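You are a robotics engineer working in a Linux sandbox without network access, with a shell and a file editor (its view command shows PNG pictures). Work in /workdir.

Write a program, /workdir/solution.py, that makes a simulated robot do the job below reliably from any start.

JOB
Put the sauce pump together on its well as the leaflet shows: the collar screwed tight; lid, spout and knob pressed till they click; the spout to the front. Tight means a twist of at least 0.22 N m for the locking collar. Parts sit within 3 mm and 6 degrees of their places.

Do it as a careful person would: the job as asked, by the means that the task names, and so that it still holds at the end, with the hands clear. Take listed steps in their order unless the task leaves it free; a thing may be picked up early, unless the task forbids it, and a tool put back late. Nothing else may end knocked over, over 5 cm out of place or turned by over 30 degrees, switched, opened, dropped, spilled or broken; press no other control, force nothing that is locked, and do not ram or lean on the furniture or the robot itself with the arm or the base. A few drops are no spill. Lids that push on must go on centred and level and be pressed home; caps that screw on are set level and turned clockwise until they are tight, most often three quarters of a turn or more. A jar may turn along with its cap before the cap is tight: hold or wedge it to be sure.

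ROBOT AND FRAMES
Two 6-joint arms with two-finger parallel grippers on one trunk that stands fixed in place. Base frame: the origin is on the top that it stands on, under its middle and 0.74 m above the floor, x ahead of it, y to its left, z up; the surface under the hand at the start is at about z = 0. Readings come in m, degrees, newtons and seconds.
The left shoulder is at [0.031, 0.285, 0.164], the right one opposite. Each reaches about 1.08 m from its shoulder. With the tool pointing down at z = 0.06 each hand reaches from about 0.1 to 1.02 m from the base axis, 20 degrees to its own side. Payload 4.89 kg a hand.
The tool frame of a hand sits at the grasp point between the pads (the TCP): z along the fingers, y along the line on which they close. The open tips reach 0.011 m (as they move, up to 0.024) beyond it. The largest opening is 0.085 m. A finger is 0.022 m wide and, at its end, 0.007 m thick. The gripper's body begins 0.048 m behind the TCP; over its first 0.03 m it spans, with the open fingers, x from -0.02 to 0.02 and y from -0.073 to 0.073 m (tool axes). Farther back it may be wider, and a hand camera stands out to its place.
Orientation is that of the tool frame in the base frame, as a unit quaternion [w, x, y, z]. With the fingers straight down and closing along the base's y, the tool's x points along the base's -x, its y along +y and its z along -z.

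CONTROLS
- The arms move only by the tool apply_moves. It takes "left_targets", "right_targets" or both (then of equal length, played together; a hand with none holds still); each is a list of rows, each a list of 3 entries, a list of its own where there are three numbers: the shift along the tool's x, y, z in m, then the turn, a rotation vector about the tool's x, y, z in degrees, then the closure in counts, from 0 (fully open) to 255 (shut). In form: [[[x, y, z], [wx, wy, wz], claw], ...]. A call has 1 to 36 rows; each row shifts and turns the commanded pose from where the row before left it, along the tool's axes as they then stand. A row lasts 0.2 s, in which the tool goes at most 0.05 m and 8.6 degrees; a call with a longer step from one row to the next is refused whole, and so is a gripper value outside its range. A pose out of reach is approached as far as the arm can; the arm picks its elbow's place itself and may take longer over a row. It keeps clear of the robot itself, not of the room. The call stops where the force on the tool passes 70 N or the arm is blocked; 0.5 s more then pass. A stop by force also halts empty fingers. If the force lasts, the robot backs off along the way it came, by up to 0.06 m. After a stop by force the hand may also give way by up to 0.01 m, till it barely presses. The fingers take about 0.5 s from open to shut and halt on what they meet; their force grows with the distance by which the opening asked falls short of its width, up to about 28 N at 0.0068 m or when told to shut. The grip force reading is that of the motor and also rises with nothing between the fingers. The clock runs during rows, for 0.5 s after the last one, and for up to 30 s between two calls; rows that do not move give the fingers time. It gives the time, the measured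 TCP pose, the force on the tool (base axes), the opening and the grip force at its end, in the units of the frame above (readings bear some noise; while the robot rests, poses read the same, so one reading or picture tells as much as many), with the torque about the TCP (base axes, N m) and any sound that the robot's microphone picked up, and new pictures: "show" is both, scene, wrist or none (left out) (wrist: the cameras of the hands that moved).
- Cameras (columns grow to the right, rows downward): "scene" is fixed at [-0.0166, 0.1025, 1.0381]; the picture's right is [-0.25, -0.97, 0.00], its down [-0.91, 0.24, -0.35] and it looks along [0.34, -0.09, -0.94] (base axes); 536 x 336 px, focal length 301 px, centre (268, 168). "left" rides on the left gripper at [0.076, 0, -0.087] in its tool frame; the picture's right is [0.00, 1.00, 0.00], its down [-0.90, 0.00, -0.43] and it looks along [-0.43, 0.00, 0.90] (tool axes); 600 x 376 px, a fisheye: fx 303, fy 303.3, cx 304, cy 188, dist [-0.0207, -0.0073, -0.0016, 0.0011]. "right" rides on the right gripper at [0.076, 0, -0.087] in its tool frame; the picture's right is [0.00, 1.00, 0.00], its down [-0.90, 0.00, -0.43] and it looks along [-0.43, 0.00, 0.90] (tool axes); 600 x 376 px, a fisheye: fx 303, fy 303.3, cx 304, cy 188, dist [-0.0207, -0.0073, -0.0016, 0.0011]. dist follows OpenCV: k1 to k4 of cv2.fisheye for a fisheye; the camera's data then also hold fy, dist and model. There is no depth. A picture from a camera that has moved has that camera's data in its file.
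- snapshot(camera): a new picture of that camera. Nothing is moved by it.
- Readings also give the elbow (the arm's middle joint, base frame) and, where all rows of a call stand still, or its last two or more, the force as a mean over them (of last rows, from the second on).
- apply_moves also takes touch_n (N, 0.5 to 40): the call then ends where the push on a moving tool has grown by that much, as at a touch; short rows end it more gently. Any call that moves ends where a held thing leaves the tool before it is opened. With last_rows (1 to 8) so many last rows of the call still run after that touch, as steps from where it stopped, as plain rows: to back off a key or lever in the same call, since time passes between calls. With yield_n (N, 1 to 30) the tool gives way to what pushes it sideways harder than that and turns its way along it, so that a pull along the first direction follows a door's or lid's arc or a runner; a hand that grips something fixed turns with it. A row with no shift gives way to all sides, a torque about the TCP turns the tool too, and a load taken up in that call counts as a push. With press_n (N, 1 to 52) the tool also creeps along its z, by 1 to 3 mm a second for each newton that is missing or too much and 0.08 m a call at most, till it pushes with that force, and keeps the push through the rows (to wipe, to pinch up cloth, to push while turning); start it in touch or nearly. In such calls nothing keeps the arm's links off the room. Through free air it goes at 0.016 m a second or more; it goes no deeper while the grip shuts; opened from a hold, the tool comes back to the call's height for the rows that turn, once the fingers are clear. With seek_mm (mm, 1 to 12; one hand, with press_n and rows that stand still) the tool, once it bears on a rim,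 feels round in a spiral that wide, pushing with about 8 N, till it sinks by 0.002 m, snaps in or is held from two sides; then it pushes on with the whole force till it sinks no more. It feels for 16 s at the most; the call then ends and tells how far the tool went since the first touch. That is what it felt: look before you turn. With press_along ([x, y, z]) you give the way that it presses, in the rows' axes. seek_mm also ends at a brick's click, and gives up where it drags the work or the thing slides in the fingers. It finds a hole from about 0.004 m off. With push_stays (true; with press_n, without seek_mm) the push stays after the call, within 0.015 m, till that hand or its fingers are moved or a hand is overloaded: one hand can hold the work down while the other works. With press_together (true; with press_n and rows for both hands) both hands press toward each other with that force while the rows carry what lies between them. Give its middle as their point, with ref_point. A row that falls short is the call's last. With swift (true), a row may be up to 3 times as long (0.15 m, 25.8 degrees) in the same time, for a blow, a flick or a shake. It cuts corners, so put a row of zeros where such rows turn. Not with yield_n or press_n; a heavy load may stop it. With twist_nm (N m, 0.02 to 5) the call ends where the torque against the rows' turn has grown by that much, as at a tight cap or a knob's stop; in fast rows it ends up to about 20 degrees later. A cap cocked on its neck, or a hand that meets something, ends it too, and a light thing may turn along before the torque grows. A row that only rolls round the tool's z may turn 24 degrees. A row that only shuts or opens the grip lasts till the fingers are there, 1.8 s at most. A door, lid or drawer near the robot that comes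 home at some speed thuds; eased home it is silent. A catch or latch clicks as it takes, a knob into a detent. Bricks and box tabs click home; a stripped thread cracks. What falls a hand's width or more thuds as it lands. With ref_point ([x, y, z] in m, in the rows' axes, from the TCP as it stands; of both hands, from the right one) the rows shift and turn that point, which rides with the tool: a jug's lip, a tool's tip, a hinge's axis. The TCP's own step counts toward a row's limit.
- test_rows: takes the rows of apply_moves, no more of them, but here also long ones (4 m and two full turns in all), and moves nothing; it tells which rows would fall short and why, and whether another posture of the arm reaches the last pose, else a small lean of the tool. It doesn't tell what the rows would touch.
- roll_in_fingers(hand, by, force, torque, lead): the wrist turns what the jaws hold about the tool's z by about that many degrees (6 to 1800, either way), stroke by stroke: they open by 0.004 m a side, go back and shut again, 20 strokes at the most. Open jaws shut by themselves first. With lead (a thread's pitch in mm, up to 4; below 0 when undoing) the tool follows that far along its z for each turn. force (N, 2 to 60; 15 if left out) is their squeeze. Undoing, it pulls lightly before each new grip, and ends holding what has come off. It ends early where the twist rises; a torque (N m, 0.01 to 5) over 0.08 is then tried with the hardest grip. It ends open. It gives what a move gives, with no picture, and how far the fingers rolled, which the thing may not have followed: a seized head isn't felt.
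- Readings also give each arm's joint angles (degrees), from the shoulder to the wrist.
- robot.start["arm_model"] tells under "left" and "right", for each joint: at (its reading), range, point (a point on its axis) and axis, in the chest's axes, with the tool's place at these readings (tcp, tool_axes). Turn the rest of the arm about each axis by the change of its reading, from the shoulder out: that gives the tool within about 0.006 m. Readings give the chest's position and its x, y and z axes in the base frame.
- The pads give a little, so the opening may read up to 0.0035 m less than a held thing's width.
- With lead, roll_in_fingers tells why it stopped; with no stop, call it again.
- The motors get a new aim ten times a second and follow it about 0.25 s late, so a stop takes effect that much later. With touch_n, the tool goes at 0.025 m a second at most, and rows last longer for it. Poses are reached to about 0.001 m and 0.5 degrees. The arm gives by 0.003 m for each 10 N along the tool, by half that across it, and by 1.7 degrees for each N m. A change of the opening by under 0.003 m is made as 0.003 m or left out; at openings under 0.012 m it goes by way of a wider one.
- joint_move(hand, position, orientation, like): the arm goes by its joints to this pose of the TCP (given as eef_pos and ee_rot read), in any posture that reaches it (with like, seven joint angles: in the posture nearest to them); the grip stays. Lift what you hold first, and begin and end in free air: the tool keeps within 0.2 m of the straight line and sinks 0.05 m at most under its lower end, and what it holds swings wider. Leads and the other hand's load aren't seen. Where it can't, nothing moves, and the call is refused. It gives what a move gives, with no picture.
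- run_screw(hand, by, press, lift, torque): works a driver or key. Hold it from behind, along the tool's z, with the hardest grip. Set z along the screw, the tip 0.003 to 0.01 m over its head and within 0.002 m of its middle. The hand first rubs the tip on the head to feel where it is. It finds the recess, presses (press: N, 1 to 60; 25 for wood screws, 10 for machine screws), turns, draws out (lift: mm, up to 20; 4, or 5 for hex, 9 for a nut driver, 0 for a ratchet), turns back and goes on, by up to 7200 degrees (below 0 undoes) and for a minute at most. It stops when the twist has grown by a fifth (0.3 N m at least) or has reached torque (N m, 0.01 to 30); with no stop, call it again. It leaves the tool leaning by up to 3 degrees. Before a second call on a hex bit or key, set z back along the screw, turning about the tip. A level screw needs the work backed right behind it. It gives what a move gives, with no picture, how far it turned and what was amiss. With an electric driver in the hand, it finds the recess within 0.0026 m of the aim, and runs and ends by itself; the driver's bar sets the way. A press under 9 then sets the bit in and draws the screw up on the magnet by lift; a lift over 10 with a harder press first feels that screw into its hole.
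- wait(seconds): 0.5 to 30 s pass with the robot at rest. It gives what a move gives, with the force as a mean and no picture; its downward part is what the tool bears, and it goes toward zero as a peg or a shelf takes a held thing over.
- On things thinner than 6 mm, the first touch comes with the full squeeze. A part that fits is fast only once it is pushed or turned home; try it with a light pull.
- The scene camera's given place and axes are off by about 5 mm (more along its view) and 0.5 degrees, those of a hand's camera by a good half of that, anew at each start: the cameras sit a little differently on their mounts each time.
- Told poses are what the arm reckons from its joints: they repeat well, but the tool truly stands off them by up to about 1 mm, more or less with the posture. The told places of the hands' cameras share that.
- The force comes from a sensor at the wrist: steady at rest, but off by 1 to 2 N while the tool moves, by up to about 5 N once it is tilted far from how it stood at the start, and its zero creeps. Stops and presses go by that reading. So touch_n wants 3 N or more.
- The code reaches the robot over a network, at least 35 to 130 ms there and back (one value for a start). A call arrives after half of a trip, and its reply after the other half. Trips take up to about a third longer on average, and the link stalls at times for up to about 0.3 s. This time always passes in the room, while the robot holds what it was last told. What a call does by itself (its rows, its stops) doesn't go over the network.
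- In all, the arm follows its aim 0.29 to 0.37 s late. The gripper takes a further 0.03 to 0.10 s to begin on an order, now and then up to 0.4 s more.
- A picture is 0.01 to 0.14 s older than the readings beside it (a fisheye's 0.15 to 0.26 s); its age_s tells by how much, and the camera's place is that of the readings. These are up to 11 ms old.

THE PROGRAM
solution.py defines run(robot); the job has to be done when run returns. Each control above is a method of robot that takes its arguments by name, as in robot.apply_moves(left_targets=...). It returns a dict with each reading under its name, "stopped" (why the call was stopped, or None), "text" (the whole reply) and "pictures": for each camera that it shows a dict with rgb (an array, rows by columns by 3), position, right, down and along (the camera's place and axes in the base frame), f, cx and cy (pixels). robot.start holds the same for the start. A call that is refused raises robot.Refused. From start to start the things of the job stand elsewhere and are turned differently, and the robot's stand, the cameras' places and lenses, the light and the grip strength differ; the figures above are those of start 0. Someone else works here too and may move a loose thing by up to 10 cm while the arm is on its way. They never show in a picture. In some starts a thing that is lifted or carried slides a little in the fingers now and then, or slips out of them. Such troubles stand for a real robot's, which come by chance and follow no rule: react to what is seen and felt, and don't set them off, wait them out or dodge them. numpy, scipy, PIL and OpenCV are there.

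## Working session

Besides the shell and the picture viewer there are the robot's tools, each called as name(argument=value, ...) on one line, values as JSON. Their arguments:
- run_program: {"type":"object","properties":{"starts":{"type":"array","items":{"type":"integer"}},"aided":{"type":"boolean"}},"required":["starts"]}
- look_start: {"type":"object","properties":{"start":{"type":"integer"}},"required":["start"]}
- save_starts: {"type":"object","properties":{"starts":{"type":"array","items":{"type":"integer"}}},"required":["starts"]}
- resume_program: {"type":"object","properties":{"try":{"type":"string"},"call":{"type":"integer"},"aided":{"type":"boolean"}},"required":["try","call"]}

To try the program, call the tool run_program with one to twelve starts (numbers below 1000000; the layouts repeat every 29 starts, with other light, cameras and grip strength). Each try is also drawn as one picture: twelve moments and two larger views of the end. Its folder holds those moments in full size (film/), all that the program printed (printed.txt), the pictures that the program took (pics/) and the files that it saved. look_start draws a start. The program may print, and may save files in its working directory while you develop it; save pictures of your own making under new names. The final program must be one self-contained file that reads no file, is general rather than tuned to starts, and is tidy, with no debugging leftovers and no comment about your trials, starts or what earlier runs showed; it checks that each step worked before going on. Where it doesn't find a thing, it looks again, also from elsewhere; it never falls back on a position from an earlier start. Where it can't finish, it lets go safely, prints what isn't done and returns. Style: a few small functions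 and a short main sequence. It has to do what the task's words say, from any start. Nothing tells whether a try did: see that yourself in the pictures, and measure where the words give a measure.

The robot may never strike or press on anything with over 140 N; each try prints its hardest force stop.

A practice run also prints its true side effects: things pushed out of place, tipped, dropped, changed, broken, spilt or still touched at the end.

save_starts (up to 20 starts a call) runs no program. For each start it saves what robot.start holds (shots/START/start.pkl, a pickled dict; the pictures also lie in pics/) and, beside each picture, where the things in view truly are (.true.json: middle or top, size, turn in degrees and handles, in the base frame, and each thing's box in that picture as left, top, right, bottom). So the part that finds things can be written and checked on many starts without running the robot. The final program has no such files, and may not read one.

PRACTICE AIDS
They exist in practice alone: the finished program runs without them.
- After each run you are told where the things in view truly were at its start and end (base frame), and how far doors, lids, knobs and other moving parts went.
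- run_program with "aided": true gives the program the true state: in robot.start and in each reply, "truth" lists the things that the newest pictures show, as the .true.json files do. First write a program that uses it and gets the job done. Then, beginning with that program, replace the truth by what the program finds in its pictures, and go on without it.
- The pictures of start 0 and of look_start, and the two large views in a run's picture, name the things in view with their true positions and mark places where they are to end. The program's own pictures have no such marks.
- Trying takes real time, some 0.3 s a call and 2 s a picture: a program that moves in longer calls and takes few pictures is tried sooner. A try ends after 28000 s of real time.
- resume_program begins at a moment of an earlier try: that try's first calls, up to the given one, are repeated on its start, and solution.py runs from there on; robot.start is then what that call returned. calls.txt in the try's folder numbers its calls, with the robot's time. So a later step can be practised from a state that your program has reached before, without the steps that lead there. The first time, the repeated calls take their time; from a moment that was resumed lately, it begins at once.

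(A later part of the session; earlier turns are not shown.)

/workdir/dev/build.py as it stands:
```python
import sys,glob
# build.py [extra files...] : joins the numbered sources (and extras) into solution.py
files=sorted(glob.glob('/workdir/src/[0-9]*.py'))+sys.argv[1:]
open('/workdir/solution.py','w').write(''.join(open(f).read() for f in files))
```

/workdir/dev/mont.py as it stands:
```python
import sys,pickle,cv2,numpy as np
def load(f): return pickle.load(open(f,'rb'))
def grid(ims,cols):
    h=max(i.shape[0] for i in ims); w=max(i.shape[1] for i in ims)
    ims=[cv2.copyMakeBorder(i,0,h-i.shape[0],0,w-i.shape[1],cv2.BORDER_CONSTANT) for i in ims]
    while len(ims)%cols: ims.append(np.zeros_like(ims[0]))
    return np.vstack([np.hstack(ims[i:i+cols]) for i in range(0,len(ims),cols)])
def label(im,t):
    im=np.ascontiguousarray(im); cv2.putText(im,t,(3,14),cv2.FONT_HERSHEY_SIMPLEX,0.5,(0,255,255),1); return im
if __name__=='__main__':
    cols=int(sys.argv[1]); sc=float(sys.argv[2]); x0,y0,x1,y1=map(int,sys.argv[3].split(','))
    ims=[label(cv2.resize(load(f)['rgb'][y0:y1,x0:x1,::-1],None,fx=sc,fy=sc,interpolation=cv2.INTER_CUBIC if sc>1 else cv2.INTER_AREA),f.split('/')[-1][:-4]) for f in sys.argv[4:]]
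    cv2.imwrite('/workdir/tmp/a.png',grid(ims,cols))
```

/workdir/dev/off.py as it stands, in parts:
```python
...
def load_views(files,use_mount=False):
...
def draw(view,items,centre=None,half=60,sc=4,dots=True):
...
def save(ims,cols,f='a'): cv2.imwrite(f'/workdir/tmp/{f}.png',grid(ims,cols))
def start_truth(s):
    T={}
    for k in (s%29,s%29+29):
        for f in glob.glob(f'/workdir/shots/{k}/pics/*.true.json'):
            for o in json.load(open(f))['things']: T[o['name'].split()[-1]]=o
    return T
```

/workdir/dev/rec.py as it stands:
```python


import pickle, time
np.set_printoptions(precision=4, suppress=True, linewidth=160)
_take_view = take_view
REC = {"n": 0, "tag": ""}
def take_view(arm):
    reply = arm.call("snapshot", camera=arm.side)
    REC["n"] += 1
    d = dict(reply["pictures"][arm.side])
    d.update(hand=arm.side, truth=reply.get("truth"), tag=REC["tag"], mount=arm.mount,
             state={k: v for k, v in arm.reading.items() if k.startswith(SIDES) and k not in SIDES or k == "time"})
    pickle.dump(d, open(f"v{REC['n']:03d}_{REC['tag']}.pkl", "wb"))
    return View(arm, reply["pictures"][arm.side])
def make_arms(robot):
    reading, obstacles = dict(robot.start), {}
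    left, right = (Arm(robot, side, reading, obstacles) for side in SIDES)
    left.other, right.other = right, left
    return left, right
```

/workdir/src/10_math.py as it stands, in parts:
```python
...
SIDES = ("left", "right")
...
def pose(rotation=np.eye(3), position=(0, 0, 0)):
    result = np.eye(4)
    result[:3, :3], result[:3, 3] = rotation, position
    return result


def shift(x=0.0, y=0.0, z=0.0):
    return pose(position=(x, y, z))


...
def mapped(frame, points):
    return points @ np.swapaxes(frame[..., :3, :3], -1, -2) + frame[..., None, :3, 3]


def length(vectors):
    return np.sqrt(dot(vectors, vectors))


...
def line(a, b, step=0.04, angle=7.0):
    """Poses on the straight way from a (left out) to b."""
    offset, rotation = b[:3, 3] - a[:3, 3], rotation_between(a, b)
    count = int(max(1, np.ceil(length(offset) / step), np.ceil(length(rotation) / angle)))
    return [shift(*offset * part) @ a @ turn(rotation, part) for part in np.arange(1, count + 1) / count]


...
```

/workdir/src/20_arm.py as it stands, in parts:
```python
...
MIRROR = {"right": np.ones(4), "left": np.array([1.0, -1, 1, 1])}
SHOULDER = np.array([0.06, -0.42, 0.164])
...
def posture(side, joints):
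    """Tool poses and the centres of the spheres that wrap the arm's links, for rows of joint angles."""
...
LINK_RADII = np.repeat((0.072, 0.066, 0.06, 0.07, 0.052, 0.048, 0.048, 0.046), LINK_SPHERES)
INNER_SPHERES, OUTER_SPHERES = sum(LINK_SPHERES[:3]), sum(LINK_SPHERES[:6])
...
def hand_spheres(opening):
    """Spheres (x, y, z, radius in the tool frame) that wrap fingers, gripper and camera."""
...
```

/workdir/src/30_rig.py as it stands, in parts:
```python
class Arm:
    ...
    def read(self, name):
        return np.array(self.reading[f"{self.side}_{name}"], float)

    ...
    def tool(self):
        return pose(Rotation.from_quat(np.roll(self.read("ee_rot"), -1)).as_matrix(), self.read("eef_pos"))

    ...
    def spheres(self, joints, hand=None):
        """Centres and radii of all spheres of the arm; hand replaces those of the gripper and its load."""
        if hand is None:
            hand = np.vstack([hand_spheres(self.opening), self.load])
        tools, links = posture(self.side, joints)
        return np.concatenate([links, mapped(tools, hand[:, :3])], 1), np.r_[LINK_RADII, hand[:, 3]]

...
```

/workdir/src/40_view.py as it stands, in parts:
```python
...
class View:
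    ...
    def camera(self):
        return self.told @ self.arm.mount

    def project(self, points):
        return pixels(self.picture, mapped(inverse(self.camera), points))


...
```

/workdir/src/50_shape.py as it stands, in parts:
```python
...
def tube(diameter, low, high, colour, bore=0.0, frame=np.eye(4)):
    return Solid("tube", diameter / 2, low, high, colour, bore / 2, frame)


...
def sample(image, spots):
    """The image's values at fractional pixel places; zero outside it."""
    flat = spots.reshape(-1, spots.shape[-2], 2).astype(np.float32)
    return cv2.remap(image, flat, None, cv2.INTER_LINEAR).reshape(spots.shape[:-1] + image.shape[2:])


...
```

run_program(starts=[14,16,19,20,21,23,25,26,27], aided=true)

```text
start 14: the program ran to its end; ended at 58 s after 22 calls; force stops 0; side effects: none; picture: runs/022_start14/film.png
truly, at the start (base frame, m): pump barrel middle [0.084, 0.206, 0.048], turned 106.0 degrees; valve ball middle [0.162, 0.088, 0.008], turned -4.0 degrees; pump spring middle [0.432, 0.194, 0.025], turned -151.0 degrees; pump plunger middle [0.356, 0.358, 0.061], turned -97.0 degrees; portion ring middle [0.45, -0.008, 0.008], turned -2.0 degrees; well lid middle [0.392, -0.184, 0.017], turned 75.0 degrees; locking collar middle [0.254, -0.072, 0.018], turned 140.0 degrees; spout head middle [0.385, -0.376, 0.01], turned 131.0 degrees; pump knob middle [0.07, -0.085, 0.013], turned -25.0 degrees; leaflet middle [0.602, -0.03, 0.133], turned -86.0 degrees
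truly, at the end (base frame, m): pump barrel middle [0.084, 0.206, 0.048], turned 106.0 degrees; valve ball middle [0.162, 0.088, 0.008], turned -4.0 degrees; pump spring middle [0.432, 0.194, 0.025], turned -151.0 degrees; pump plunger middle [0.356, 0.358, 0.061], turned -97.0 degrees; portion ring middle [0.45, -0.008, 0.008], turned -2.0 degrees; well lid middle [0.392, -0.184, 0.017], turned 75.0 degrees; locking collar middle [0.254, -0.072, 0.018], turned 140.0 degrees; spout head middle [0.385, -0.376, 0.01], turned 131.0 degrees; pump knob middle [0.07, -0.085, 0.013], turned -25.0 degrees; drying board middle [0.253, -0.21, 0.011], turned -90.0 degrees; leaflet middle [0.602, -0.03, 0.133], turned -86.0 degrees; drying board middle [0.344, 0.269, 0.012], turned -97.0 degrees

start 16: the program crashed; ended at 33 s after 13 calls; force stops 0; side effects: none; picture: runs/022_start16/film.png
truly, at the start (base frame, m): pump barrel middle [0.006, -0.084, 0.048], turned 180.0 degrees; valve ball middle [0.286, 0.102, 0.008], turned 169.0 degrees; pump spring middle [0.28, -0.065, 0.025], turned 94.0 degrees; pump plunger middle [0.188, 0.134, 0.061], turned -92.0 degrees; well lid middle [0.34, -0.415, 0.017], turned 171.0 degrees; locking collar middle [0.118, -0.239, 0.013], turned 93.0 degrees; spout head middle [0.323, -0.602, 0.01], turned -172.0 degrees; pump knob middle [0.139, -0.685, 0.013], turned 37.0 degrees; leaflet middle [0.548, -0.252, 0.133], turned -90.0 degrees
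truly, at the end (base frame, m): pump barrel middle [0.006, -0.084, 0.048], turned 180.0 degrees; valve ball middle [0.286, 0.102, 0.008], turned 169.0 degrees; pump spring middle [0.28, -0.065, 0.025], turned 94.0 degrees; pump plunger middle [0.188, 0.134, 0.061], turned -92.0 degrees; portion ring middle [0.062, -0.24, 0.008], turned -93.0 degrees; well lid middle [0.34, -0.415, 0.017], turned 171.0 degrees; locking collar middle [0.118, -0.239, 0.013], turned 93.0 degrees; spout head middle [0.323, -0.602, 0.01], turned -172.0 degrees; pump knob middle [0.139, -0.685, 0.013], turned 37.0 degrees; drying board middle [0.203, -0.46, 0.011], turned -90.0 degrees
Traceback (most recent call last):
  File "solution.py", line 737, in run
    look_where_needed(arms, TABLE_CELLS, need)
    ~~~~~~~~~~~~~~~~~^^^^^^^^^^^^^^^^^^^^^^^^^
  File "solution.py", line 440, in look_where_needed
    arm.run_path(path)
    ~~~~~~~~~~~~^^^^^^
  File "solution.py", line 292, in run_path
    raise Trouble(f"the {self.side} arm did not get through: {reply['stopped']}")
<run_path>.Trouble: the left arm did not get through: stopped in row 17 (left hand): the arm was blocked (forearm on something outside); the commanded pose is now the measured one

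start 19: the program ran to its end; ended at 69 s after 24 calls; force stops 0; side effects: none; picture: runs/022_start19/film.png
truly, at the start (base frame, m): pump barrel middle [0.126, 0.046, 0.048], turned -16.0 degrees; valve ball middle [0.203, -0.049, 0.008], turned -159.0 degrees; pump spring middle [0.444, 0.167, 0.025], turned -46.0 degrees; pump plunger middle [0.214, 0.321, 0.061], turned -118.0 degrees; portion ring middle [0.053, -0.147, 0.008], turned 18.0 degrees; well lid middle [0.468, -0.179, 0.017], turned 91.0 degrees; locking collar middle [0.433, 0.003, 0.013], turned 32.0 degrees; spout head middle [0.362, -0.336, 0.01], turned -58.0 degrees; pump knob middle [0.187, -0.209, 0.019], turned 76.0 degrees; leaflet middle [0.61, 0.134, 0.133], turned -92.0 degrees
truly, at the end (base frame, m): pump barrel middle [0.126, 0.046, 0.048], turned -16.0 degrees; valve ball middle [0.203, -0.049, 0.008], turned -159.0 degrees; pump spring middle [0.444, 0.167, 0.025], turned -46.0 degrees; pump plunger middle [0.214, 0.321, 0.061], turned -118.0 degrees; portion ring middle [0.053, -0.147, 0.008], turned 18.0 degrees; well lid middle [0.468, -0.179, 0.017], turned 91.0 degrees; locking collar middle [0.433, 0.003, 0.013], turned 32.0 degrees; spout head middle [0.362, -0.336, 0.01], turned -58.0 degrees; pump knob middle [0.187, -0.209, 0.019], turned 76.0 degrees; drying board middle [0.173, 0.241, 0.012], turned -118.0 degrees; leaflet middle [0.61, 0.134, 0.133], turned -92.0 degrees

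start 20: the program crashed; ended at 40 s after 12 calls; force stops 0; side effects: pump barrel is still touched; picture: runs/022_start20/film.png
truly, at the start (base frame, m): pump barrel middle [0.171, 0.26, 0.048], turned 49.0 degrees; valve ball middle [0.172, 0.542, 0.008], turned 169.0 degrees; pump spring middle [0.391, 0.359, 0.025], turned -13.0 degrees; pump plunger middle [0.25, 0.608, 0.061], turned -77.0 degrees; portion ring middle [0.173, 0.194, 0.008], turned 147.0 degrees; well lid middle [0.474, 0.014, 0.017], turned 130.0 degrees; locking collar middle [0.404, -0.129, 0.013], turned 150.0 degrees; spout head middle [0.32, 0.208, 0.015], turned 16.0 degrees; pump knob middle [0.157, -0.121, 0.013], turned -27.0 degrees; leaflet middle [0.589, 0.375, 0.133], turned -96.0 degrees; drying board middle [0.27, 0.52, 0.012], turned -77.0 degrees; drying board middle [0.253, -0.01, 0.011], turned -90.0 degrees
truly, at the end (base frame, m): pump barrel middle [0.172, 0.261, 0.048], turned 49.0 degrees; valve ball middle [0.172, 0.542, 0.008], turned 169.0 degrees; pump spring middle [0.391, 0.359, 0.025], turned -13.0 degrees; pump plunger middle [0.25, 0.608, 0.061], turned -77.0 degrees; portion ring middle [0.173, 0.194, 0.008], turned 147.0 degrees; well lid middle [0.474, 0.014, 0.017], turned 130.0 degrees; locking collar middle [0.404, -0.129, 0.013], turned 150.0 degrees; spout head middle [0.32, 0.208, 0.015], turned 16.0 degrees; drying board middle [0.27, 0.52, 0.012], turned -77.0 degrees; leaflet middle [0.589, 0.375, 0.133], turned -96.0 degrees
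Traceback (most recent call last):
  File "solution.py", line 737, in run
    look_where_needed(arms, TABLE_CELLS, need)
    ~~~~~~~~~~~~~~~~~^^^^^^^^^^^^^^^^^^^^^^^^^
  File "solution.py", line 440, in look_where_needed
    arm.run_path(path)
    ~~~~~~~~~~~~^^^^^^
  File "solution.py", line 292, in run_path
    raise Trouble(f"the {self.side} arm did not get through: {reply['stopped']}")
<run_path>.Trouble: the left arm did not get through: stopped in row 4 (left hand): the arm was blocked (upper arm on something outside); the commanded pose is now the measured one

start 21: the program ran to its end; ended at 57 s after 22 calls; force stops 0; side effects: pump plunger is still touched; picture: runs/022_start21/film.png
truly, at the start (base frame, m): pump barrel middle [0.333, 0.165, 0.048], turned -57.0 degrees; valve ball middle [0.449, -0.008, 0.008], turned 97.0 degrees; pump spring middle [0.442, 0.173, 0.025], turned 106.0 degrees; pump plunger middle [0.191, 0.324, 0.061], turned -105.0 degrees; portion ring middle [0.294, -0.168, 0.013], turned -102.0 degrees; well lid middle [0.407, -0.255, 0.017], turned -77.0 degrees; spout head middle [0.303, -0.451, 0.01], turned 136.0 degrees; pump knob middle [0.189, -0.09, 0.013], turned -167.0 degrees; leaflet middle [0.608, 0.0, 0.133], turned -87.0 degrees
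truly, at the end (base frame, m): pump barrel middle [0.333, 0.165, 0.048], turned -57.0 degrees; valve ball middle [0.449, -0.008, 0.008], turned 97.0 degrees; pump spring middle [0.442, 0.173, 0.025], turned 106.0 degrees; pump plunger middle [0.191, 0.324, 0.061], turned -105.0 degrees; portion ring middle [0.294, -0.168, 0.013], turned -102.0 degrees; well lid middle [0.407, -0.255, 0.017], turned -77.0 degrees; locking collar middle [0.113, -0.242, 0.013], turned -114.0 degrees; spout head middle [0.303, -0.451, 0.01], turned 136.0 degrees; pump knob middle [0.189, -0.09, 0.013], turned -167.0 degrees; drying board middle [0.253, -0.26, 0.011], turned -90.0 degrees; leaflet middle [0.608, 0.0, 0.133], turned -87.0 degrees; drying board middle [0.168, 0.237, 0.012], turned -105.0 degrees

start 23: the program crashed; ended at 10 s after 1 calls; force stops 0; side effects: none; picture: runs/022_start23/film.png
truly, at the start (base frame, m): pump barrel middle [0.182, -0.213, 0.048], turned 106.0 degrees; valve ball middle [0.394, -0.018, 0.016], turned -47.0 degrees; pump spring middle [0.359, 0.237, 0.025], turned -157.0 degrees; pump plunger middle [0.372, 0.142, 0.061], turned -90.0 degrees; portion ring middle [0.326, -0.434, 0.008], turned 144.0 degrees; well lid middle [0.375, -0.288, 0.017], turned 93.0 degrees; locking collar middle [0.428, -0.453, 0.013], turned 140.0 degrees; spout head middle [0.156, -0.592, 0.01], turned 92.0 degrees; pump knob middle [0.264, -0.015, 0.013], turned 14.0 degrees; leaflet middle [0.573, -0.186, 0.133], turned -90.0 degrees; drying board middle [0.371, 0.052, 0.012], turned -90.0 degrees
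truly, at the end (base frame, m): pump barrel middle [0.182, -0.213, 0.048], turned 106.0 degrees; valve ball middle [0.394, -0.018, 0.016], turned -47.0 degrees; pump spring middle [0.359, 0.237, 0.025], turned -157.0 degrees; pump plunger middle [0.372, 0.142, 0.061], turned -90.0 degrees; portion ring middle [0.326, -0.434, 0.008], turned 144.0 degrees; well lid middle [0.375, -0.288, 0.017], turned 93.0 degrees; locking collar middle [0.428, -0.453, 0.013], turned 140.0 degrees; spout head middle [0.156, -0.592, 0.01], turned 92.0 degrees; pump knob middle [0.264, -0.015, 0.013], turned 14.0 degrees
Traceback (most recent call last):
  File "solution.py", line 731, in run
    look_where_needed([arm], TABLE_CELLS, w, keep_swing=True)
    ~~~~~~~~~~~~~~~~~^^^^^^^^^^^^^^^^^^^^^^^^^^^^^^^^^^^^^^^^
  File "solution.py", line 440, in look_where_needed
    arm.run_path(path)
    ~~~~~~~~~~~~^^^^^^
  File "solution.py", line 292, in run_path
    raise Trouble(f"the {self.side} arm did not get through: {reply['stopped']}")
<run_path>.Trouble: the left arm did not get through: stopped in row 36 (left hand): the arm was blocked (forearm on something outside); the commanded pose is now the measured one

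start 25: the program ran to its end; ended at 68 s after 23 calls; force stops 0; side effects: none; picture: runs/022_start25/film.png
truly, at the start (base frame, m): pump barrel middle [0.342, 0.242, 0.048], turned 162.0 degrees; valve ball middle [0.357, 0.048, 0.008], turned -51.0 degrees; pump spring middle [0.381, 0.42, 0.011], turned -10.0 degrees; pump plunger middle [0.336, 0.524, 0.061], turned -100.0 degrees; portion ring middle [0.319, 0.149, 0.016], turned -46.0 degrees; well lid middle [0.425, -0.145, 0.017], turned -121.0 degrees; locking collar middle [0.213, 0.064, 0.013], turned 111.0 degrees; spout head middle [0.108, 0.053, 0.01], turned 64.0 degrees; pump knob middle [0.05, -0.185, 0.013], turned 117.0 degrees; leaflet middle [0.555, 0.227, 0.133], turned -91.0 degrees; drying board middle [0.32, 0.436, 0.012], turned -100.0 degrees; drying board middle [0.253, -0.11, 0.011], turned -90.0 degrees
truly, at the end (base frame, m): pump barrel middle [0.342, 0.242, 0.048], turned 162.0 degrees; valve ball middle [0.357, 0.048, 0.008], turned -51.0 degrees; pump spring middle [0.381, 0.42, 0.011], turned -10.0 degrees; pump plunger middle [0.336, 0.524, 0.061], turned -100.0 degrees; portion ring middle [0.319, 0.149, 0.016], turned -46.0 degrees; well lid middle [0.425, -0.145, 0.017], turned -121.0 degrees; locking collar middle [0.213, 0.064, 0.013], turned 111.0 degrees; spout head middle [0.108, 0.053, 0.01], turned 64.0 degrees; pump knob middle [0.05, -0.185, 0.013], turned 117.0 degrees; drying board middle [0.32, 0.436, 0.012], turned -100.0 degrees; drying board middle [0.253, -0.11, 0.011], turned -90.0 degrees; leaflet middle [0.555, 0.227, 0.133], turned -91.0 degrees

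start 26: the program ran to its end; ended at 57 s after 22 calls; force stops 0; side effects: none; picture: runs/022_start26/film.png
truly, at the start (base frame, m): pump barrel middle [0.186, 0.229, 0.048], turned 24.0 degrees; valve ball middle [0.169, 0.167, 0.008], turned -87.0 degrees; pump spring middle [0.471, 0.321, 0.012], turned -36.0 degrees; pump plunger middle [0.37, 0.42, 0.061], turned -70.0 degrees; portion ring middle [0.336, -0.278, 0.008], turned -155.0 degrees; well lid middle [0.392, 0.007, 0.017], turned -170.0 degrees; locking collar middle [0.359, -0.143, 0.013], turned -180.0 degrees; spout head middle [0.174, -0.229, 0.01], turned 60.0 degrees; pump knob middle [0.227, 0.053, 0.013], turned 52.0 degrees; leaflet middle [0.6, 0.177, 0.133], turned -87.0 degrees; drying board middle [0.4, 0.336, 0.012], turned -70.0 degrees; drying board middle [0.253, -0.11, 0.011], turned -90.0 degrees
truly, at the end (base frame, m): pump barrel middle [0.186, 0.229, 0.048], turned 24.0 degrees; valve ball middle [0.169, 0.167, 0.008], turned -87.0 degrees; pump spring middle [0.471, 0.321, 0.012], turned -36.0 degrees; pump plunger middle [0.37, 0.42, 0.061], turned -70.0 degrees; portion ring middle [0.336, -0.278, 0.008], turned -155.0 degrees; well lid middle [0.392, 0.007, 0.017], turned -170.0 degrees; locking collar middle [0.359, -0.143, 0.013], turned -180.0 degrees; spout head middle [0.174, -0.229, 0.01], turned 60.0 degrees; pump knob middle [0.227, 0.053, 0.013], turned 52.0 degrees; drying board middle [0.4, 0.336, 0.012], turned -70.0 degrees; leaflet middle [0.6, 0.177, 0.133], turned -87.0 degrees

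start 27: the program crashed; ended at 50 s after 18 calls; force stops 0; side effects: pump barrel is still touched; picture: runs/022_start27/film.png
truly, at the start (base frame, m): pump barrel middle [0.188, 0.352, 0.048], turned -49.0 degrees; valve ball middle [0.194, 0.218, 0.008], turned 69.0 degrees; pump spring middle [0.154, 0.198, 0.025], turned 80.0 degrees; pump plunger middle [0.297, 0.528, 0.061], turned -88.0 degrees; portion ring middle [0.405, 0.236, 0.008], turned 10.0 degrees; well lid middle [0.409, -0.167, 0.017], turned -125.0 degrees; locking collar middle [0.268, 0.02, 0.019], turned -105.0 degrees; spout head middle [0.122, -0.145, 0.01], turned -112.0 degrees; pump knob middle [0.156, -0.269, 0.013], turned 110.0 degrees; leaflet middle [0.578, 0.216, 0.133], turned -79.0 degrees; drying board middle [0.301, 0.439, 0.012], turned -88.0 degrees
truly, at the end (base frame, m): pump barrel middle [0.217, 0.395, 0.047], turned -42.0 degrees; valve ball middle [0.194, 0.218, 0.008], turned 69.0 degrees; pump spring middle [0.154, 0.198, 0.025], turned 80.0 degrees; pump plunger middle [0.297, 0.528, 0.061], turned -88.0 degrees; portion ring middle [0.405, 0.236, 0.008], turned 10.0 degrees; well lid middle [0.409, -0.167, 0.017], turned -125.0 degrees; locking collar middle [0.268, 0.02, 0.019], turned -105.0 degrees; spout head middle [0.122, -0.145, 0.01], turned -112.0 degrees; pump knob middle [0.156, -0.269, 0.013], turned 110.0 degrees; drying board middle [0.253, -0.11, 0.011], turned -90.0 degrees; drying board middle [0.301, 0.439, 0.012], turned -88.0 degrees
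Traceback (most recent call last):
  File "solution.py", line 737, in run
    look_where_needed(arms, TABLE_CELLS, need)
    ~~~~~~~~~~~~~~~~~^^^^^^^^^^^^^^^^^^^^^^^^^
  File "solution.py", line 440, in look_where_needed
    arm.run_path(path)
    ~~~~~~~~~~~~^^^^^^
  File "solution.py", line 292, in run_path
    raise Trouble(f"the {self.side} arm did not get through: {reply['stopped']}")
<run_path>.Trouble: the left arm did not get through: stopped in row 4 (left hand): the arm was blocked (upper arm on something outside); the commanded pose is now the measured one
```

```bash
cd /workdir
python3 - <<'EOF'
import cv2,glob,sys
sys.path.insert(0,'/workdir/dev')
from mont import *
ims=[]
for s in (16,23,20,27):
    f=sorted(glob.glob(f'/workdir/runs/022_start{s}/film/*.png'))[-1]; ims.append(label(cv2.imread(f),str(s)))
ims+= [label(cv2.imread(f'/workdir/shots/{s}/pics/'+[f for f in sorted(__import__('os').listdir(f'/workdir/shots/{s}/pics')) if f.endswith('scene.png')][0]),f'{s} start') for s in (16,23)]
cv2.imwrite('/workdir/tmp/a.png',grid(ims,3))
EOF
```

```text
(no output)
```

View /workdir/tmp/a.png

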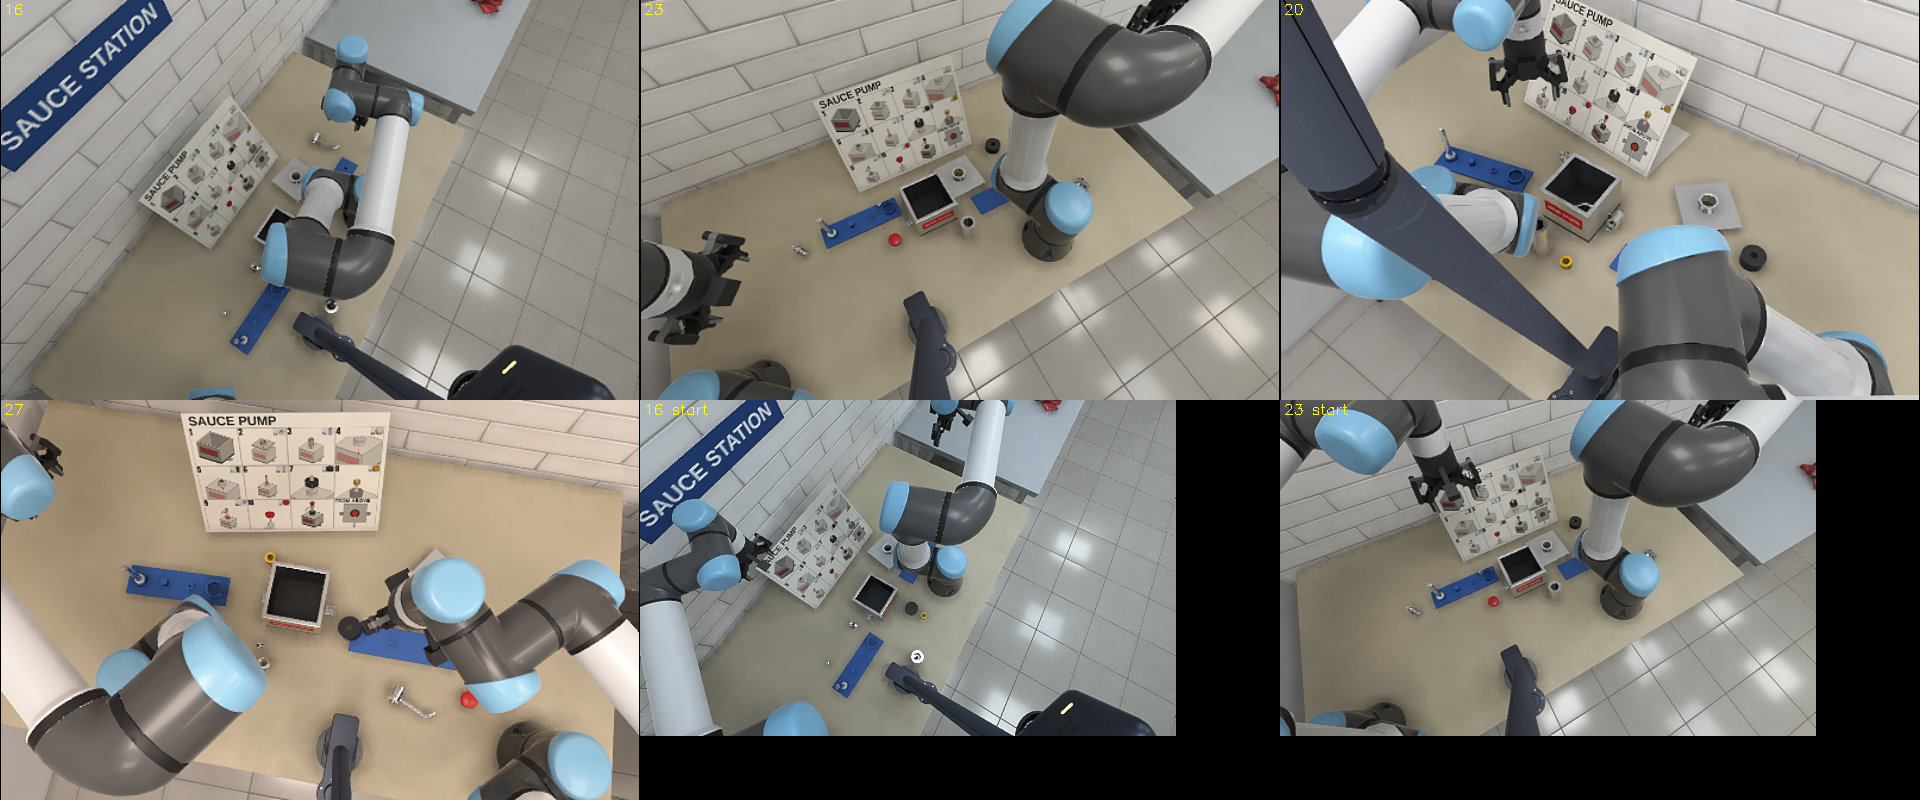

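```bash
cd /workdir && cat > dev/t9.py <<'EOF'
exec(open('/workdir/dev/off.py').read())
ims=[]
xs=np.arange(0.85,-0.2,-0.004); ys=np.arange(1.3,-1.1,-0.004)
G=np.dstack(np.meshgrid(xs,ys,indexing='ij')); G=np.dstack([G,0*G[...,0]]).reshape(-1,3)
for d in ('007_start0','022_start16','021_start13','022_start20'):
    V=load_views(sorted(glob.glob(f'runs/{d}/v*.pkl'))); acc=np.zeros((len(G),3)); W=np.zeros(len(G))+1e-9
    for v in V:
        sp=v.project(G).reshape(len(xs),len(ys),2); w=sample(v.free,sp).ravel()/length(G-v.camera[:3,3])**6
        acc+=sample(v.picture['rgb'][:,:,::-1].astype(np.float32),sp).reshape(-1,3)*w[:,None]; W+=w
    im=(acc/W[:,None]).reshape(len(xs),len(ys),3).astype(np.uint8).copy()
    for y in np.arange(-1,1.3,.1): cv2.line(im,(int((1.3-y)/.004),0),(int((1.3-y)/.004),14 if abs(y*2-round(y*2))<.01 else 6),(0,0,255))
    for x in np.arange(-.1,.85,.1): cv2.line(im,(0,int((.85-x)/.004)),(14 if abs(x*2-round(x*2))<.01 else 6,int((.85-x)/.004)),(0,0,255))
    ims.append(cv2.resize(im,None,fx=1.4,fy=1.4))
save(ims,2)
EOF
python3 dev/t9.py
```

```text
(no output)
```

View /workdir/tmp/a.png

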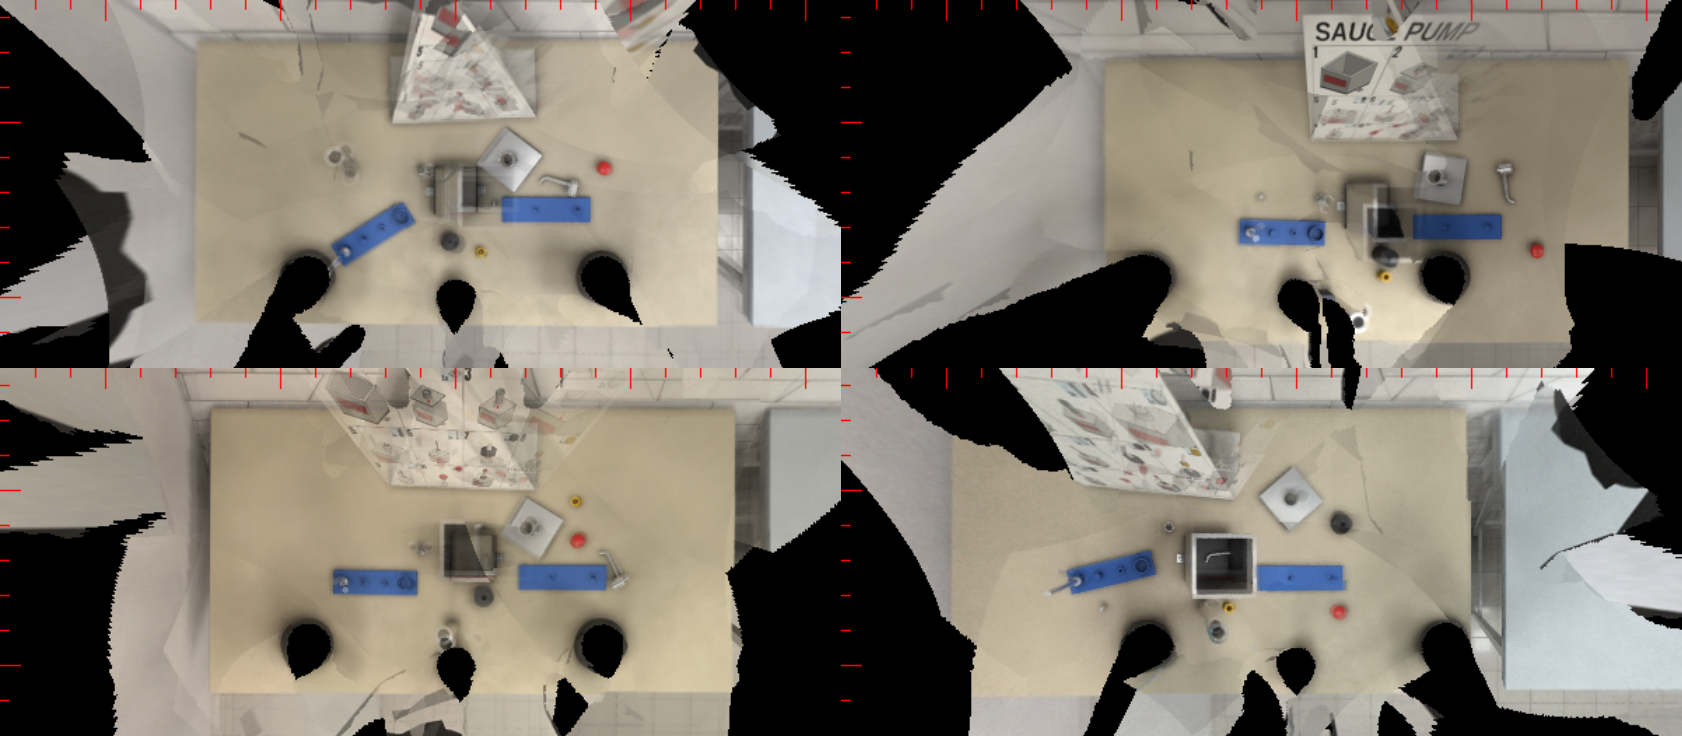

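```bash
cd /workdir
cat > dev/t10.py <<'EOF'
exec(open('/workdir/dev/off.py').read())
V=load_views(['runs/015_start0/v001_tr.pkl','runs/014_start0/v008_spout_over.pkl']); M=load('tmp/mount0.pkl')
ims=[]
for v in V:
    v.arm.mount=M[v.arm.side]
    q=np.delete(np.array(v.state['left_joint angles']),2); sw=np.radians(q[0])
    base=SHOULDER*(1,-1,1); ahead=np.array([np.cos(sw),-np.sin(sw),0]); aside=-np.cross(Z,ahead)
    F=pose(np.column_stack([ahead,np.cross(aside,ahead),aside]),base)
    ims.append(draw(v,[([tube(0.132,0.07,0.2,'m')],F),([tube(0.15,0,0.09,'m'),tube(0.13,0.1,0.23,'m')],shift(base[0],base[1],0))],base+0.07*aside-0.03*Z,90,4.5))
save(ims,2)
EOF
python3 dev/t10.py
```

```text
(no output)
```

View /workdir/tmp/a.png

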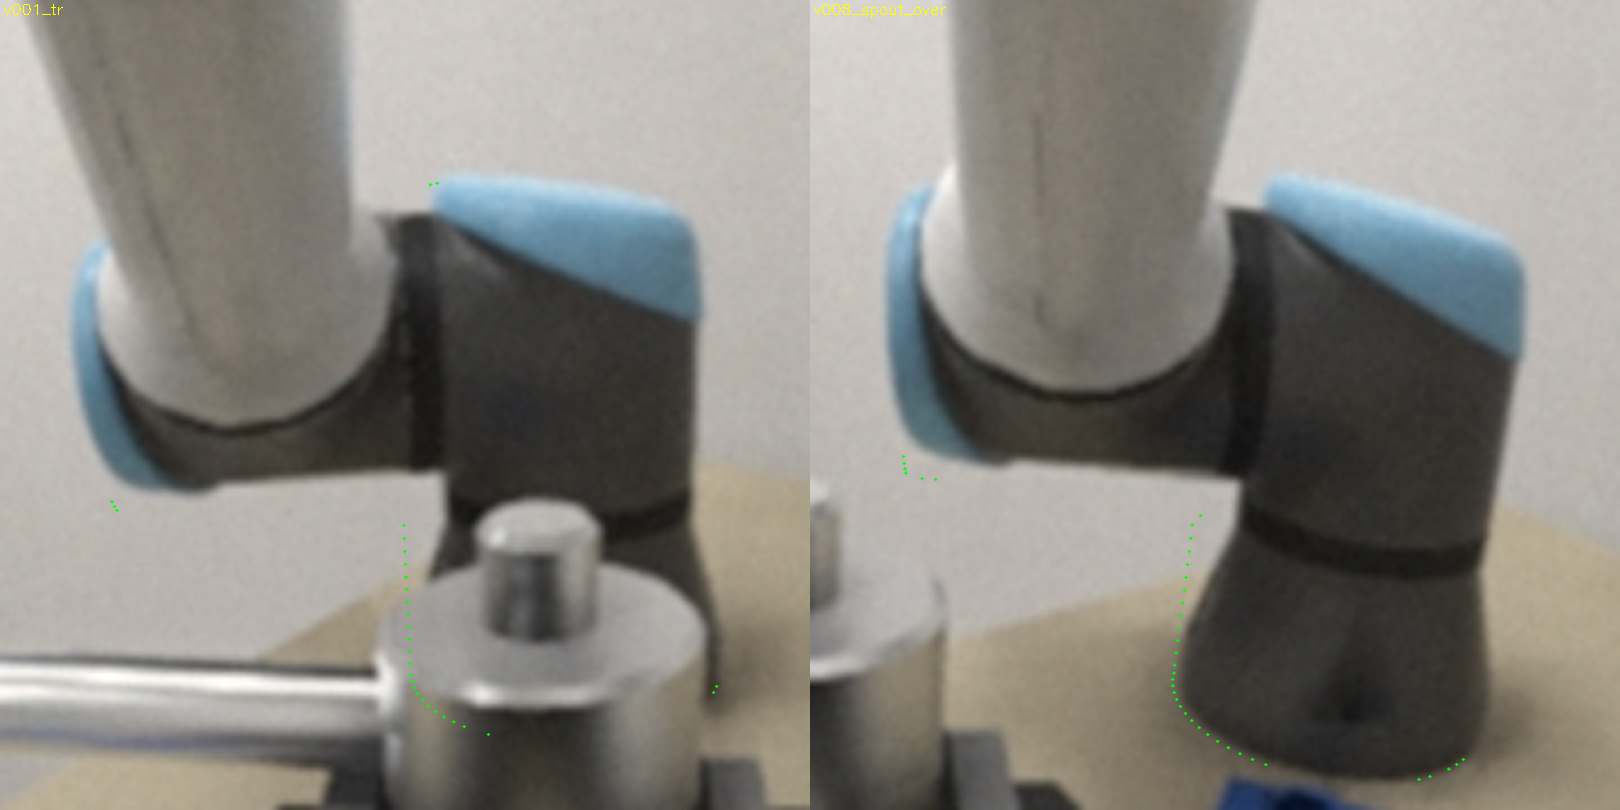

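```bash
cd /workdir && cat > dev/t11.py <<'EOF'
exec(open('/workdir/dev/off.py').read())
def rel(q,side,p):
    sw=np.radians(q[0]); ahead=np.array([np.cos(sw),np.sin(sw),0]); aside=np.cross(Z,ahead)
    d=np.array(p)*MIRROR[side][:3]-SHOULDER; return d@ahead,d@aside
for d in sorted(glob.glob('runs/02[12]_*')+glob.glob('runs/007*')):
    s=int(d.split('start')[1]); T=start_truth(s); S=[load(f)['state'] for f in sorted(glob.glob(d+'/v*.pkl'))]
    for n in('barrel','plunger'):
        for side in SIDES:
            if length(np.array(T[n]['centre'][:2])-(SHOULDER*MIRROR[side][:3])[:2])<0.27:
                Q=np.array([np.delete(st[side+'_joint angles'],2) for st in S]); q=min(Q,key=lambda q:abs(rel(q,side,T[n]['centre'])[0]))
                print(s,n,side,np.array(rel(q,side,T[n]['centre'])).round(3),q[:2],'last',Q[-1][:2])
EOF
python3 dev/t11.py; cat > dev/e10.py <<'EOF'
def run(robot):
    for a in make_arms(robot): print(a.side, a.joints, a.tool[:3, 3], a.spheres(a.joints)[0][0].max(0))
EOF
python3 dev/build.py dev/rec.py dev/e10.py; tail -qn1 runs/022_start{16,20,23,27}/calls.txt
```

```text
0 plunger left [0.081 0.105] [  2.5 -21.2] last [ 3.1 -6.9]
24 barrel left [-0.012  0.203] [-36.5 -32.4] last [ -7.3 -26.2]
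24 plunger left [ 0.115 -0.181] [ 46.3 -20.1] last [ -7.3 -26.2]
3 barrel left [-0.038 -0.192] [36.3 -8.7] last [ 37.4 -20.5]
3 plunger left [ 0.086 -0.169] [ 37.4 -20.5] last [ 37.4 -20.5]
1 barrel left [0.051 0.263] [-76.7 -28.4] last [-76.7 -28.4]
1 plunger left [ 0.097 -0.144] [ 33.7 -17.8] last [-76.7 -28.4]
10 plunger left [ 0.062 -0.176] [ 51.4 -12.4] last [ 51.4 -12.4]
11 plunger left [0.08  0.125] [-37.8 -13. ] last [-37.8 -13. ]
12 plunger left [0.    0.254] [-59.1 -19.2] last [-54.3 -23.4]
13 plunger left [0.068 0.196] [-41.  -18.6] last [-41.  -18.6]
2 plunger left [0.085 0.203] [-37.6 -20.1] last [40.6 -3.5]
4 plunger left [0.068 0.21 ] [-38.8 -23.3] last [-38.8 -23.3]
5 plunger left [0.099 0.239] [-66.  -11.3] last [ 26.2 -17.7]
6 plunger left [ 0.047 -0.191] [ 55.6 -11.5] last [-37.7 -15.6]
7 plunger left [-0.044 -0.265] [ 62.1 -21.6] last [ 62.1 -21.6]
8 plunger left [ 0.081 -0.159] [ 50.7 -16.5] last [ 43.  -19.6]
9 barrel left [-0.013  0.24 ] [-52.6 -23.4] last [-42.2 -31.2]
9 plunger left [ 0.026 -0.189] [ 49.5 -25.4] last [-42.2 -31.2]
14 barrel left [-0.036  0.212] [-16.    5.3] last [-61.3 -30.4]
19 plunger left [0.082 0.164] [-30.6 -19.8] last [ 36.  -16.6]
20 barrel left [0.074 0.18 ] [-12.4 -47.7] last [-12.2 -37.2]
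20 plunger left [ 0.225 -0.144] [-12.2 -37.2] last [-12.2 -37.2]
21 plunger left [0.075 0.144] [-26.4 -22.6] last [-26.4 -22.6]
23 barrel right [-0.162  0.177] [-73.   -9.5] last [-73.   -9.5]
26 barrel left [0.002 0.229] [-33. -46.] last [  3.5 -19. ]
27 barrel left [0.022 0.143] [-53.4 -27.6] last [-53.4 -27.7]
27 plunger left [0.228 0.126] [-53.4 -27.6] last [-53.4 -27.7]
13 32.5 s apply_moves
12 39.5 s apply_moves
1 9.8 s apply_moves
18 50.4 s apply_moves
```

```bash
cd /workdir && python3 - <<'EOF'
exec(open('/workdir/dev/off.py').read())
for d,n in (('022_start27','barrel'),('022_start21','plunger')):
  for f in sorted(glob.glob(f'runs/{d}/v*.pkl')):
    v=load(f); print(f[-14:-4],v['hand'][0],v['state']['left_joint angles'][:2],[(o['centre'],o['tilt']) for o in v['truth'] if n in o['name']],end=' | ')
  print()
EOF
```

```text
/v000_left l [-21.8, -39.7] [([0.188, 0.352, 0.048], 0)] | v000_right r [-21.8, -39.7] [([0.188, 0.352, 0.048], 0)] | v001_first l [-21.5, -37.9] [([0.188, 0.352, 0.048], 0)] | v002_first l [-22.0, -51.6] [([0.188, 0.352, 0.048], 0)] | v003_first r [-22.0, -51.6] [([0.188, 0.352, 0.048], 0)] | v004_first r [-22.0, -51.6] [([0.188, 0.352, 0.048], 0)] | 005_survey r [-22.0, -51.6] [([0.188, 0.352, 0.048], 0)] | 006_survey l [-53.4, -27.6] [([0.216, 0.395, 0.047], 0)] | 007_survey r [-53.4, -27.6] [([0.216, 0.395, 0.047], 0)] | 008_survey r [-53.4, -27.7] [([0.216, 0.395, 0.047], 0)] | 
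/v000_left l [7.2, 8.3] [([0.191, 0.324, 0.061], 0)] | v000_right r [7.2, 8.3] [([0.191, 0.324, 0.061], 0)] | v001_first l [7.4, -39.1] [([0.191, 0.324, 0.061], 0)] | v002_first l [7.4, -69.2] [([0.191, 0.324, 0.061], 0)] | v003_first r [7.3, -69.2] [([0.191, 0.324, 0.061], 0)] | v004_first r [7.3, -69.2] [([0.191, 0.324, 0.061], 0)] | 005_survey l [16.1, -31.8] [([0.191, 0.324, 0.061], 0)] | 006_survey r [16.1, -31.7] [([0.191, 0.324, 0.061], 0)] | 007_survey l [37.9, -14.9] [([0.191, 0.324, 0.061], 0)] | 008_survey r [37.9, -14.9] [([0.191, 0.324, 0.061], 0)] | 009_survey l [-5.2, -10.5] [([0.191, 0.324, 0.061], 0)] | 010_survey r [-5.2, -10.6] [([0.191, 0.324, 0.061], 0)] | 011_survey l [-26.4, -22.6] [([0.191, 0.324, 0.061], 1)] | 
```

resume_program(try="022_start20", call=12)

```text
start 20: the program ran to its end; ended at 40 s after 0 calls; force stops 0; side effects: pump barrel is still touched; picture: runs/023_start20/film.png
truly, at the start (base frame, m): pump barrel middle [0.171, 0.26, 0.048], turned 49.0 degrees; valve ball middle [0.172, 0.542, 0.008], turned 169.0 degrees; pump spring middle [0.391, 0.359, 0.025], turned -13.0 degrees; pump plunger middle [0.25, 0.608, 0.061], turned -77.0 degrees; portion ring middle [0.173, 0.194, 0.008], turned 147.0 degrees; well lid middle [0.474, 0.014, 0.017], turned 130.0 degrees; locking collar middle [0.404, -0.129, 0.013], turned 150.0 degrees; spout head middle [0.32, 0.208, 0.015], turned 16.0 degrees; pump knob middle [0.157, -0.121, 0.013], turned -27.0 degrees; leaflet middle [0.589, 0.375, 0.133], turned -96.0 degrees; drying board middle [0.27, 0.52, 0.012], turned -77.0 degrees; drying board middle [0.253, -0.01, 0.011], turned -90.0 degrees
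truly, at the end (base frame, m): pump barrel middle [0.172, 0.261, 0.048], turned 49.0 degrees; valve ball middle [0.172, 0.542, 0.008], turned 169.0 degrees; pump spring middle [0.391, 0.359, 0.025], turned -13.0 degrees; pump plunger middle [0.25, 0.608, 0.061], turned -77.0 degrees; portion ring middle [0.173, 0.194, 0.008], turned 147.0 degrees; well lid middle [0.474, 0.014, 0.017], turned 130.0 degrees; locking collar middle [0.404, -0.129, 0.013], turned 150.0 degrees; spout head middle [0.32, 0.208, 0.015], turned 16.0 degrees; pump knob middle [0.157, -0.121, 0.013], turned -27.0 degrees; drying board middle [0.27, 0.52, 0.012], turned -77.0 degrees; leaflet middle [0.589, 0.375, 0.133], turned -96.0 degrees
left [ -21.1  -36.5  125.9   87.6   89.4 -155.8] [0.3256 0.376  0.2654] [0.3883 0.4841 0.5266]
right [-56.2 -44.5 130.1  84.2  90.   -8.8] [ 0.2752 -0.501   0.2527] [ 0.3302 -0.0835  0.5148]
```

resume_program(try="022_start23", call=1)

```text
start 23: the program ran to its end; ended at 10 s after 0 calls; force stops 0; side effects: none; picture: runs/024_start23/film.png
truly, at the start (base frame, m): pump barrel middle [0.182, -0.213, 0.048], turned 106.0 degrees; valve ball middle [0.394, -0.018, 0.016], turned -47.0 degrees; pump spring middle [0.359, 0.237, 0.025], turned -157.0 degrees; pump plunger middle [0.372, 0.142, 0.061], turned -90.0 degrees; portion ring middle [0.326, -0.434, 0.008], turned 144.0 degrees; well lid middle [0.375, -0.288, 0.017], turned 93.0 degrees; locking collar middle [0.428, -0.453, 0.013], turned 140.0 degrees; spout head middle [0.156, -0.592, 0.01], turned 92.0 degrees; pump knob middle [0.264, -0.015, 0.013], turned 14.0 degrees; leaflet middle [0.573, -0.186, 0.133], turned -90.0 degrees; drying board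 middle [0.371, 0.052, 0.012], turned -90.0 degrees
truly, at the end (base frame, m): pump barrel middle [0.182, -0.213, 0.048], turned 106.0 degrees; valve ball middle [0.394, -0.018, 0.016], turned -47.0 degrees; pump spring middle [0.359, 0.237, 0.025], turned -157.0 degrees; pump plunger middle [0.372, 0.142, 0.061], turned -90.0 degrees; portion ring middle [0.326, -0.434, 0.008], turned 144.0 degrees; well lid middle [0.375, -0.288, 0.017], turned 93.0 degrees; locking collar middle [0.428, -0.453, 0.013], turned 140.0 degrees; spout head middle [0.156, -0.592, 0.01], turned 92.0 degrees; pump knob middle [0.264, -0.015, 0.013], turned 14.0 degrees
left [ 40.6 -45.4 115.8  77.2 103.6 -89. ] [0.1572 0.2354 0.3719] [0.2026 0.6169 0.6251]
right [-73.   -9.5  94.5  85.1  90.  -73. ] [ 0.3108 -0.7831  0.3755] [ 0.3202 -0.3061  0.6375]
```

```bash
cd /workdir
cat > dev/t11.py <<'EOF'
exec(open('/workdir/dev/off.py').read())
R=[]
def gaps(side,q,op=0.085):
    tools,links=posture(side,q); h=hand_spheres(op); c=np.concatenate([links,mapped(tools,h[:,:3])],1)[0]; r=np.r_[LINK_RADII,h[:,3]]
    up=c[10:21]; D=length(c[OUTER_SPHERES:,None]-up)-r[OUTER_SPHERES:,None]; i,j=np.unravel_index(D.argmin(),D.shape)
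    return round(D.min(),3),int(i),int(j)
print('short case',gaps('right',[45.2,-0.4,142.5,152.9,67.7,-62.7]))
for f in glob.glob('runs/0*/v*.pkl'):
    d=load(f); s=d['hand']; q=np.delete(d['state'][s+'_joint angles'],2); R.append((gaps(s,q,d['state'][s+'_opening']),f[5:-4],q.round().tolist()))
for r in sorted(R)[:12]: print(r)
EOF
python3 dev/t11.py
```

```text
short case (np.float64(0.172), 0, 3)
((np.float64(0.082), 0, 1), '008_start0/v018_knob', [-18.0, -19.0, 158.0, 160.0, 101.0, 25.0])
((np.float64(0.102), 0, 2), '014_start0/v002_ring', [61.0, -14.0, 154.0, 164.0, 96.0, 14.0])
((np.float64(0.113), 0, 2), '008_start0/v028_collar', [28.0, -20.0, 153.0, 142.0, 57.0, -74.0])
((np.float64(0.136), 0, 2), '008_start0/v025_ring', [28.0, -15.0, 149.0, 123.0, 58.0, -110.0])
((np.float64(0.136), 28, 0), '022_start21/v002_first', [7.0, -69.0, 136.0, 80.0, 101.0, -140.0])
((np.float64(0.138), 0, 2), '008_start0/v017_knob', [-22.0, -20.0, 149.0, 129.0, 90.0, -142.0])
((np.float64(0.147), 22, 0), '008_start0/v016_head', [-28.0, -16.0, 145.0, 104.0, 66.0, -139.0])
((np.float64(0.149), 0, 2), '008_start0/v012_lid', [22.0, -11.0, 146.0, 160.0, 93.0, 6.0])
((np.float64(0.152), 9, 0), '022_start19/v001_first', [12.0, -43.0, 132.0, 86.0, 97.0, 116.0])
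((np.float64(0.158), 9, 0), '021_start8/v004_first', [18.0, -56.0, 134.0, 85.0, 97.0, -136.0])
((np.float64(0.158), 28, 0), '021_start5/v001_first', [-19.0, -50.0, 134.0, 82.0, 90.0, -165.0])
((np.float64(0.164), 36, 0), '021_start4/v004_first', [-25.0, -42.0, 133.0, 90.0, 98.0, 99.0])
```

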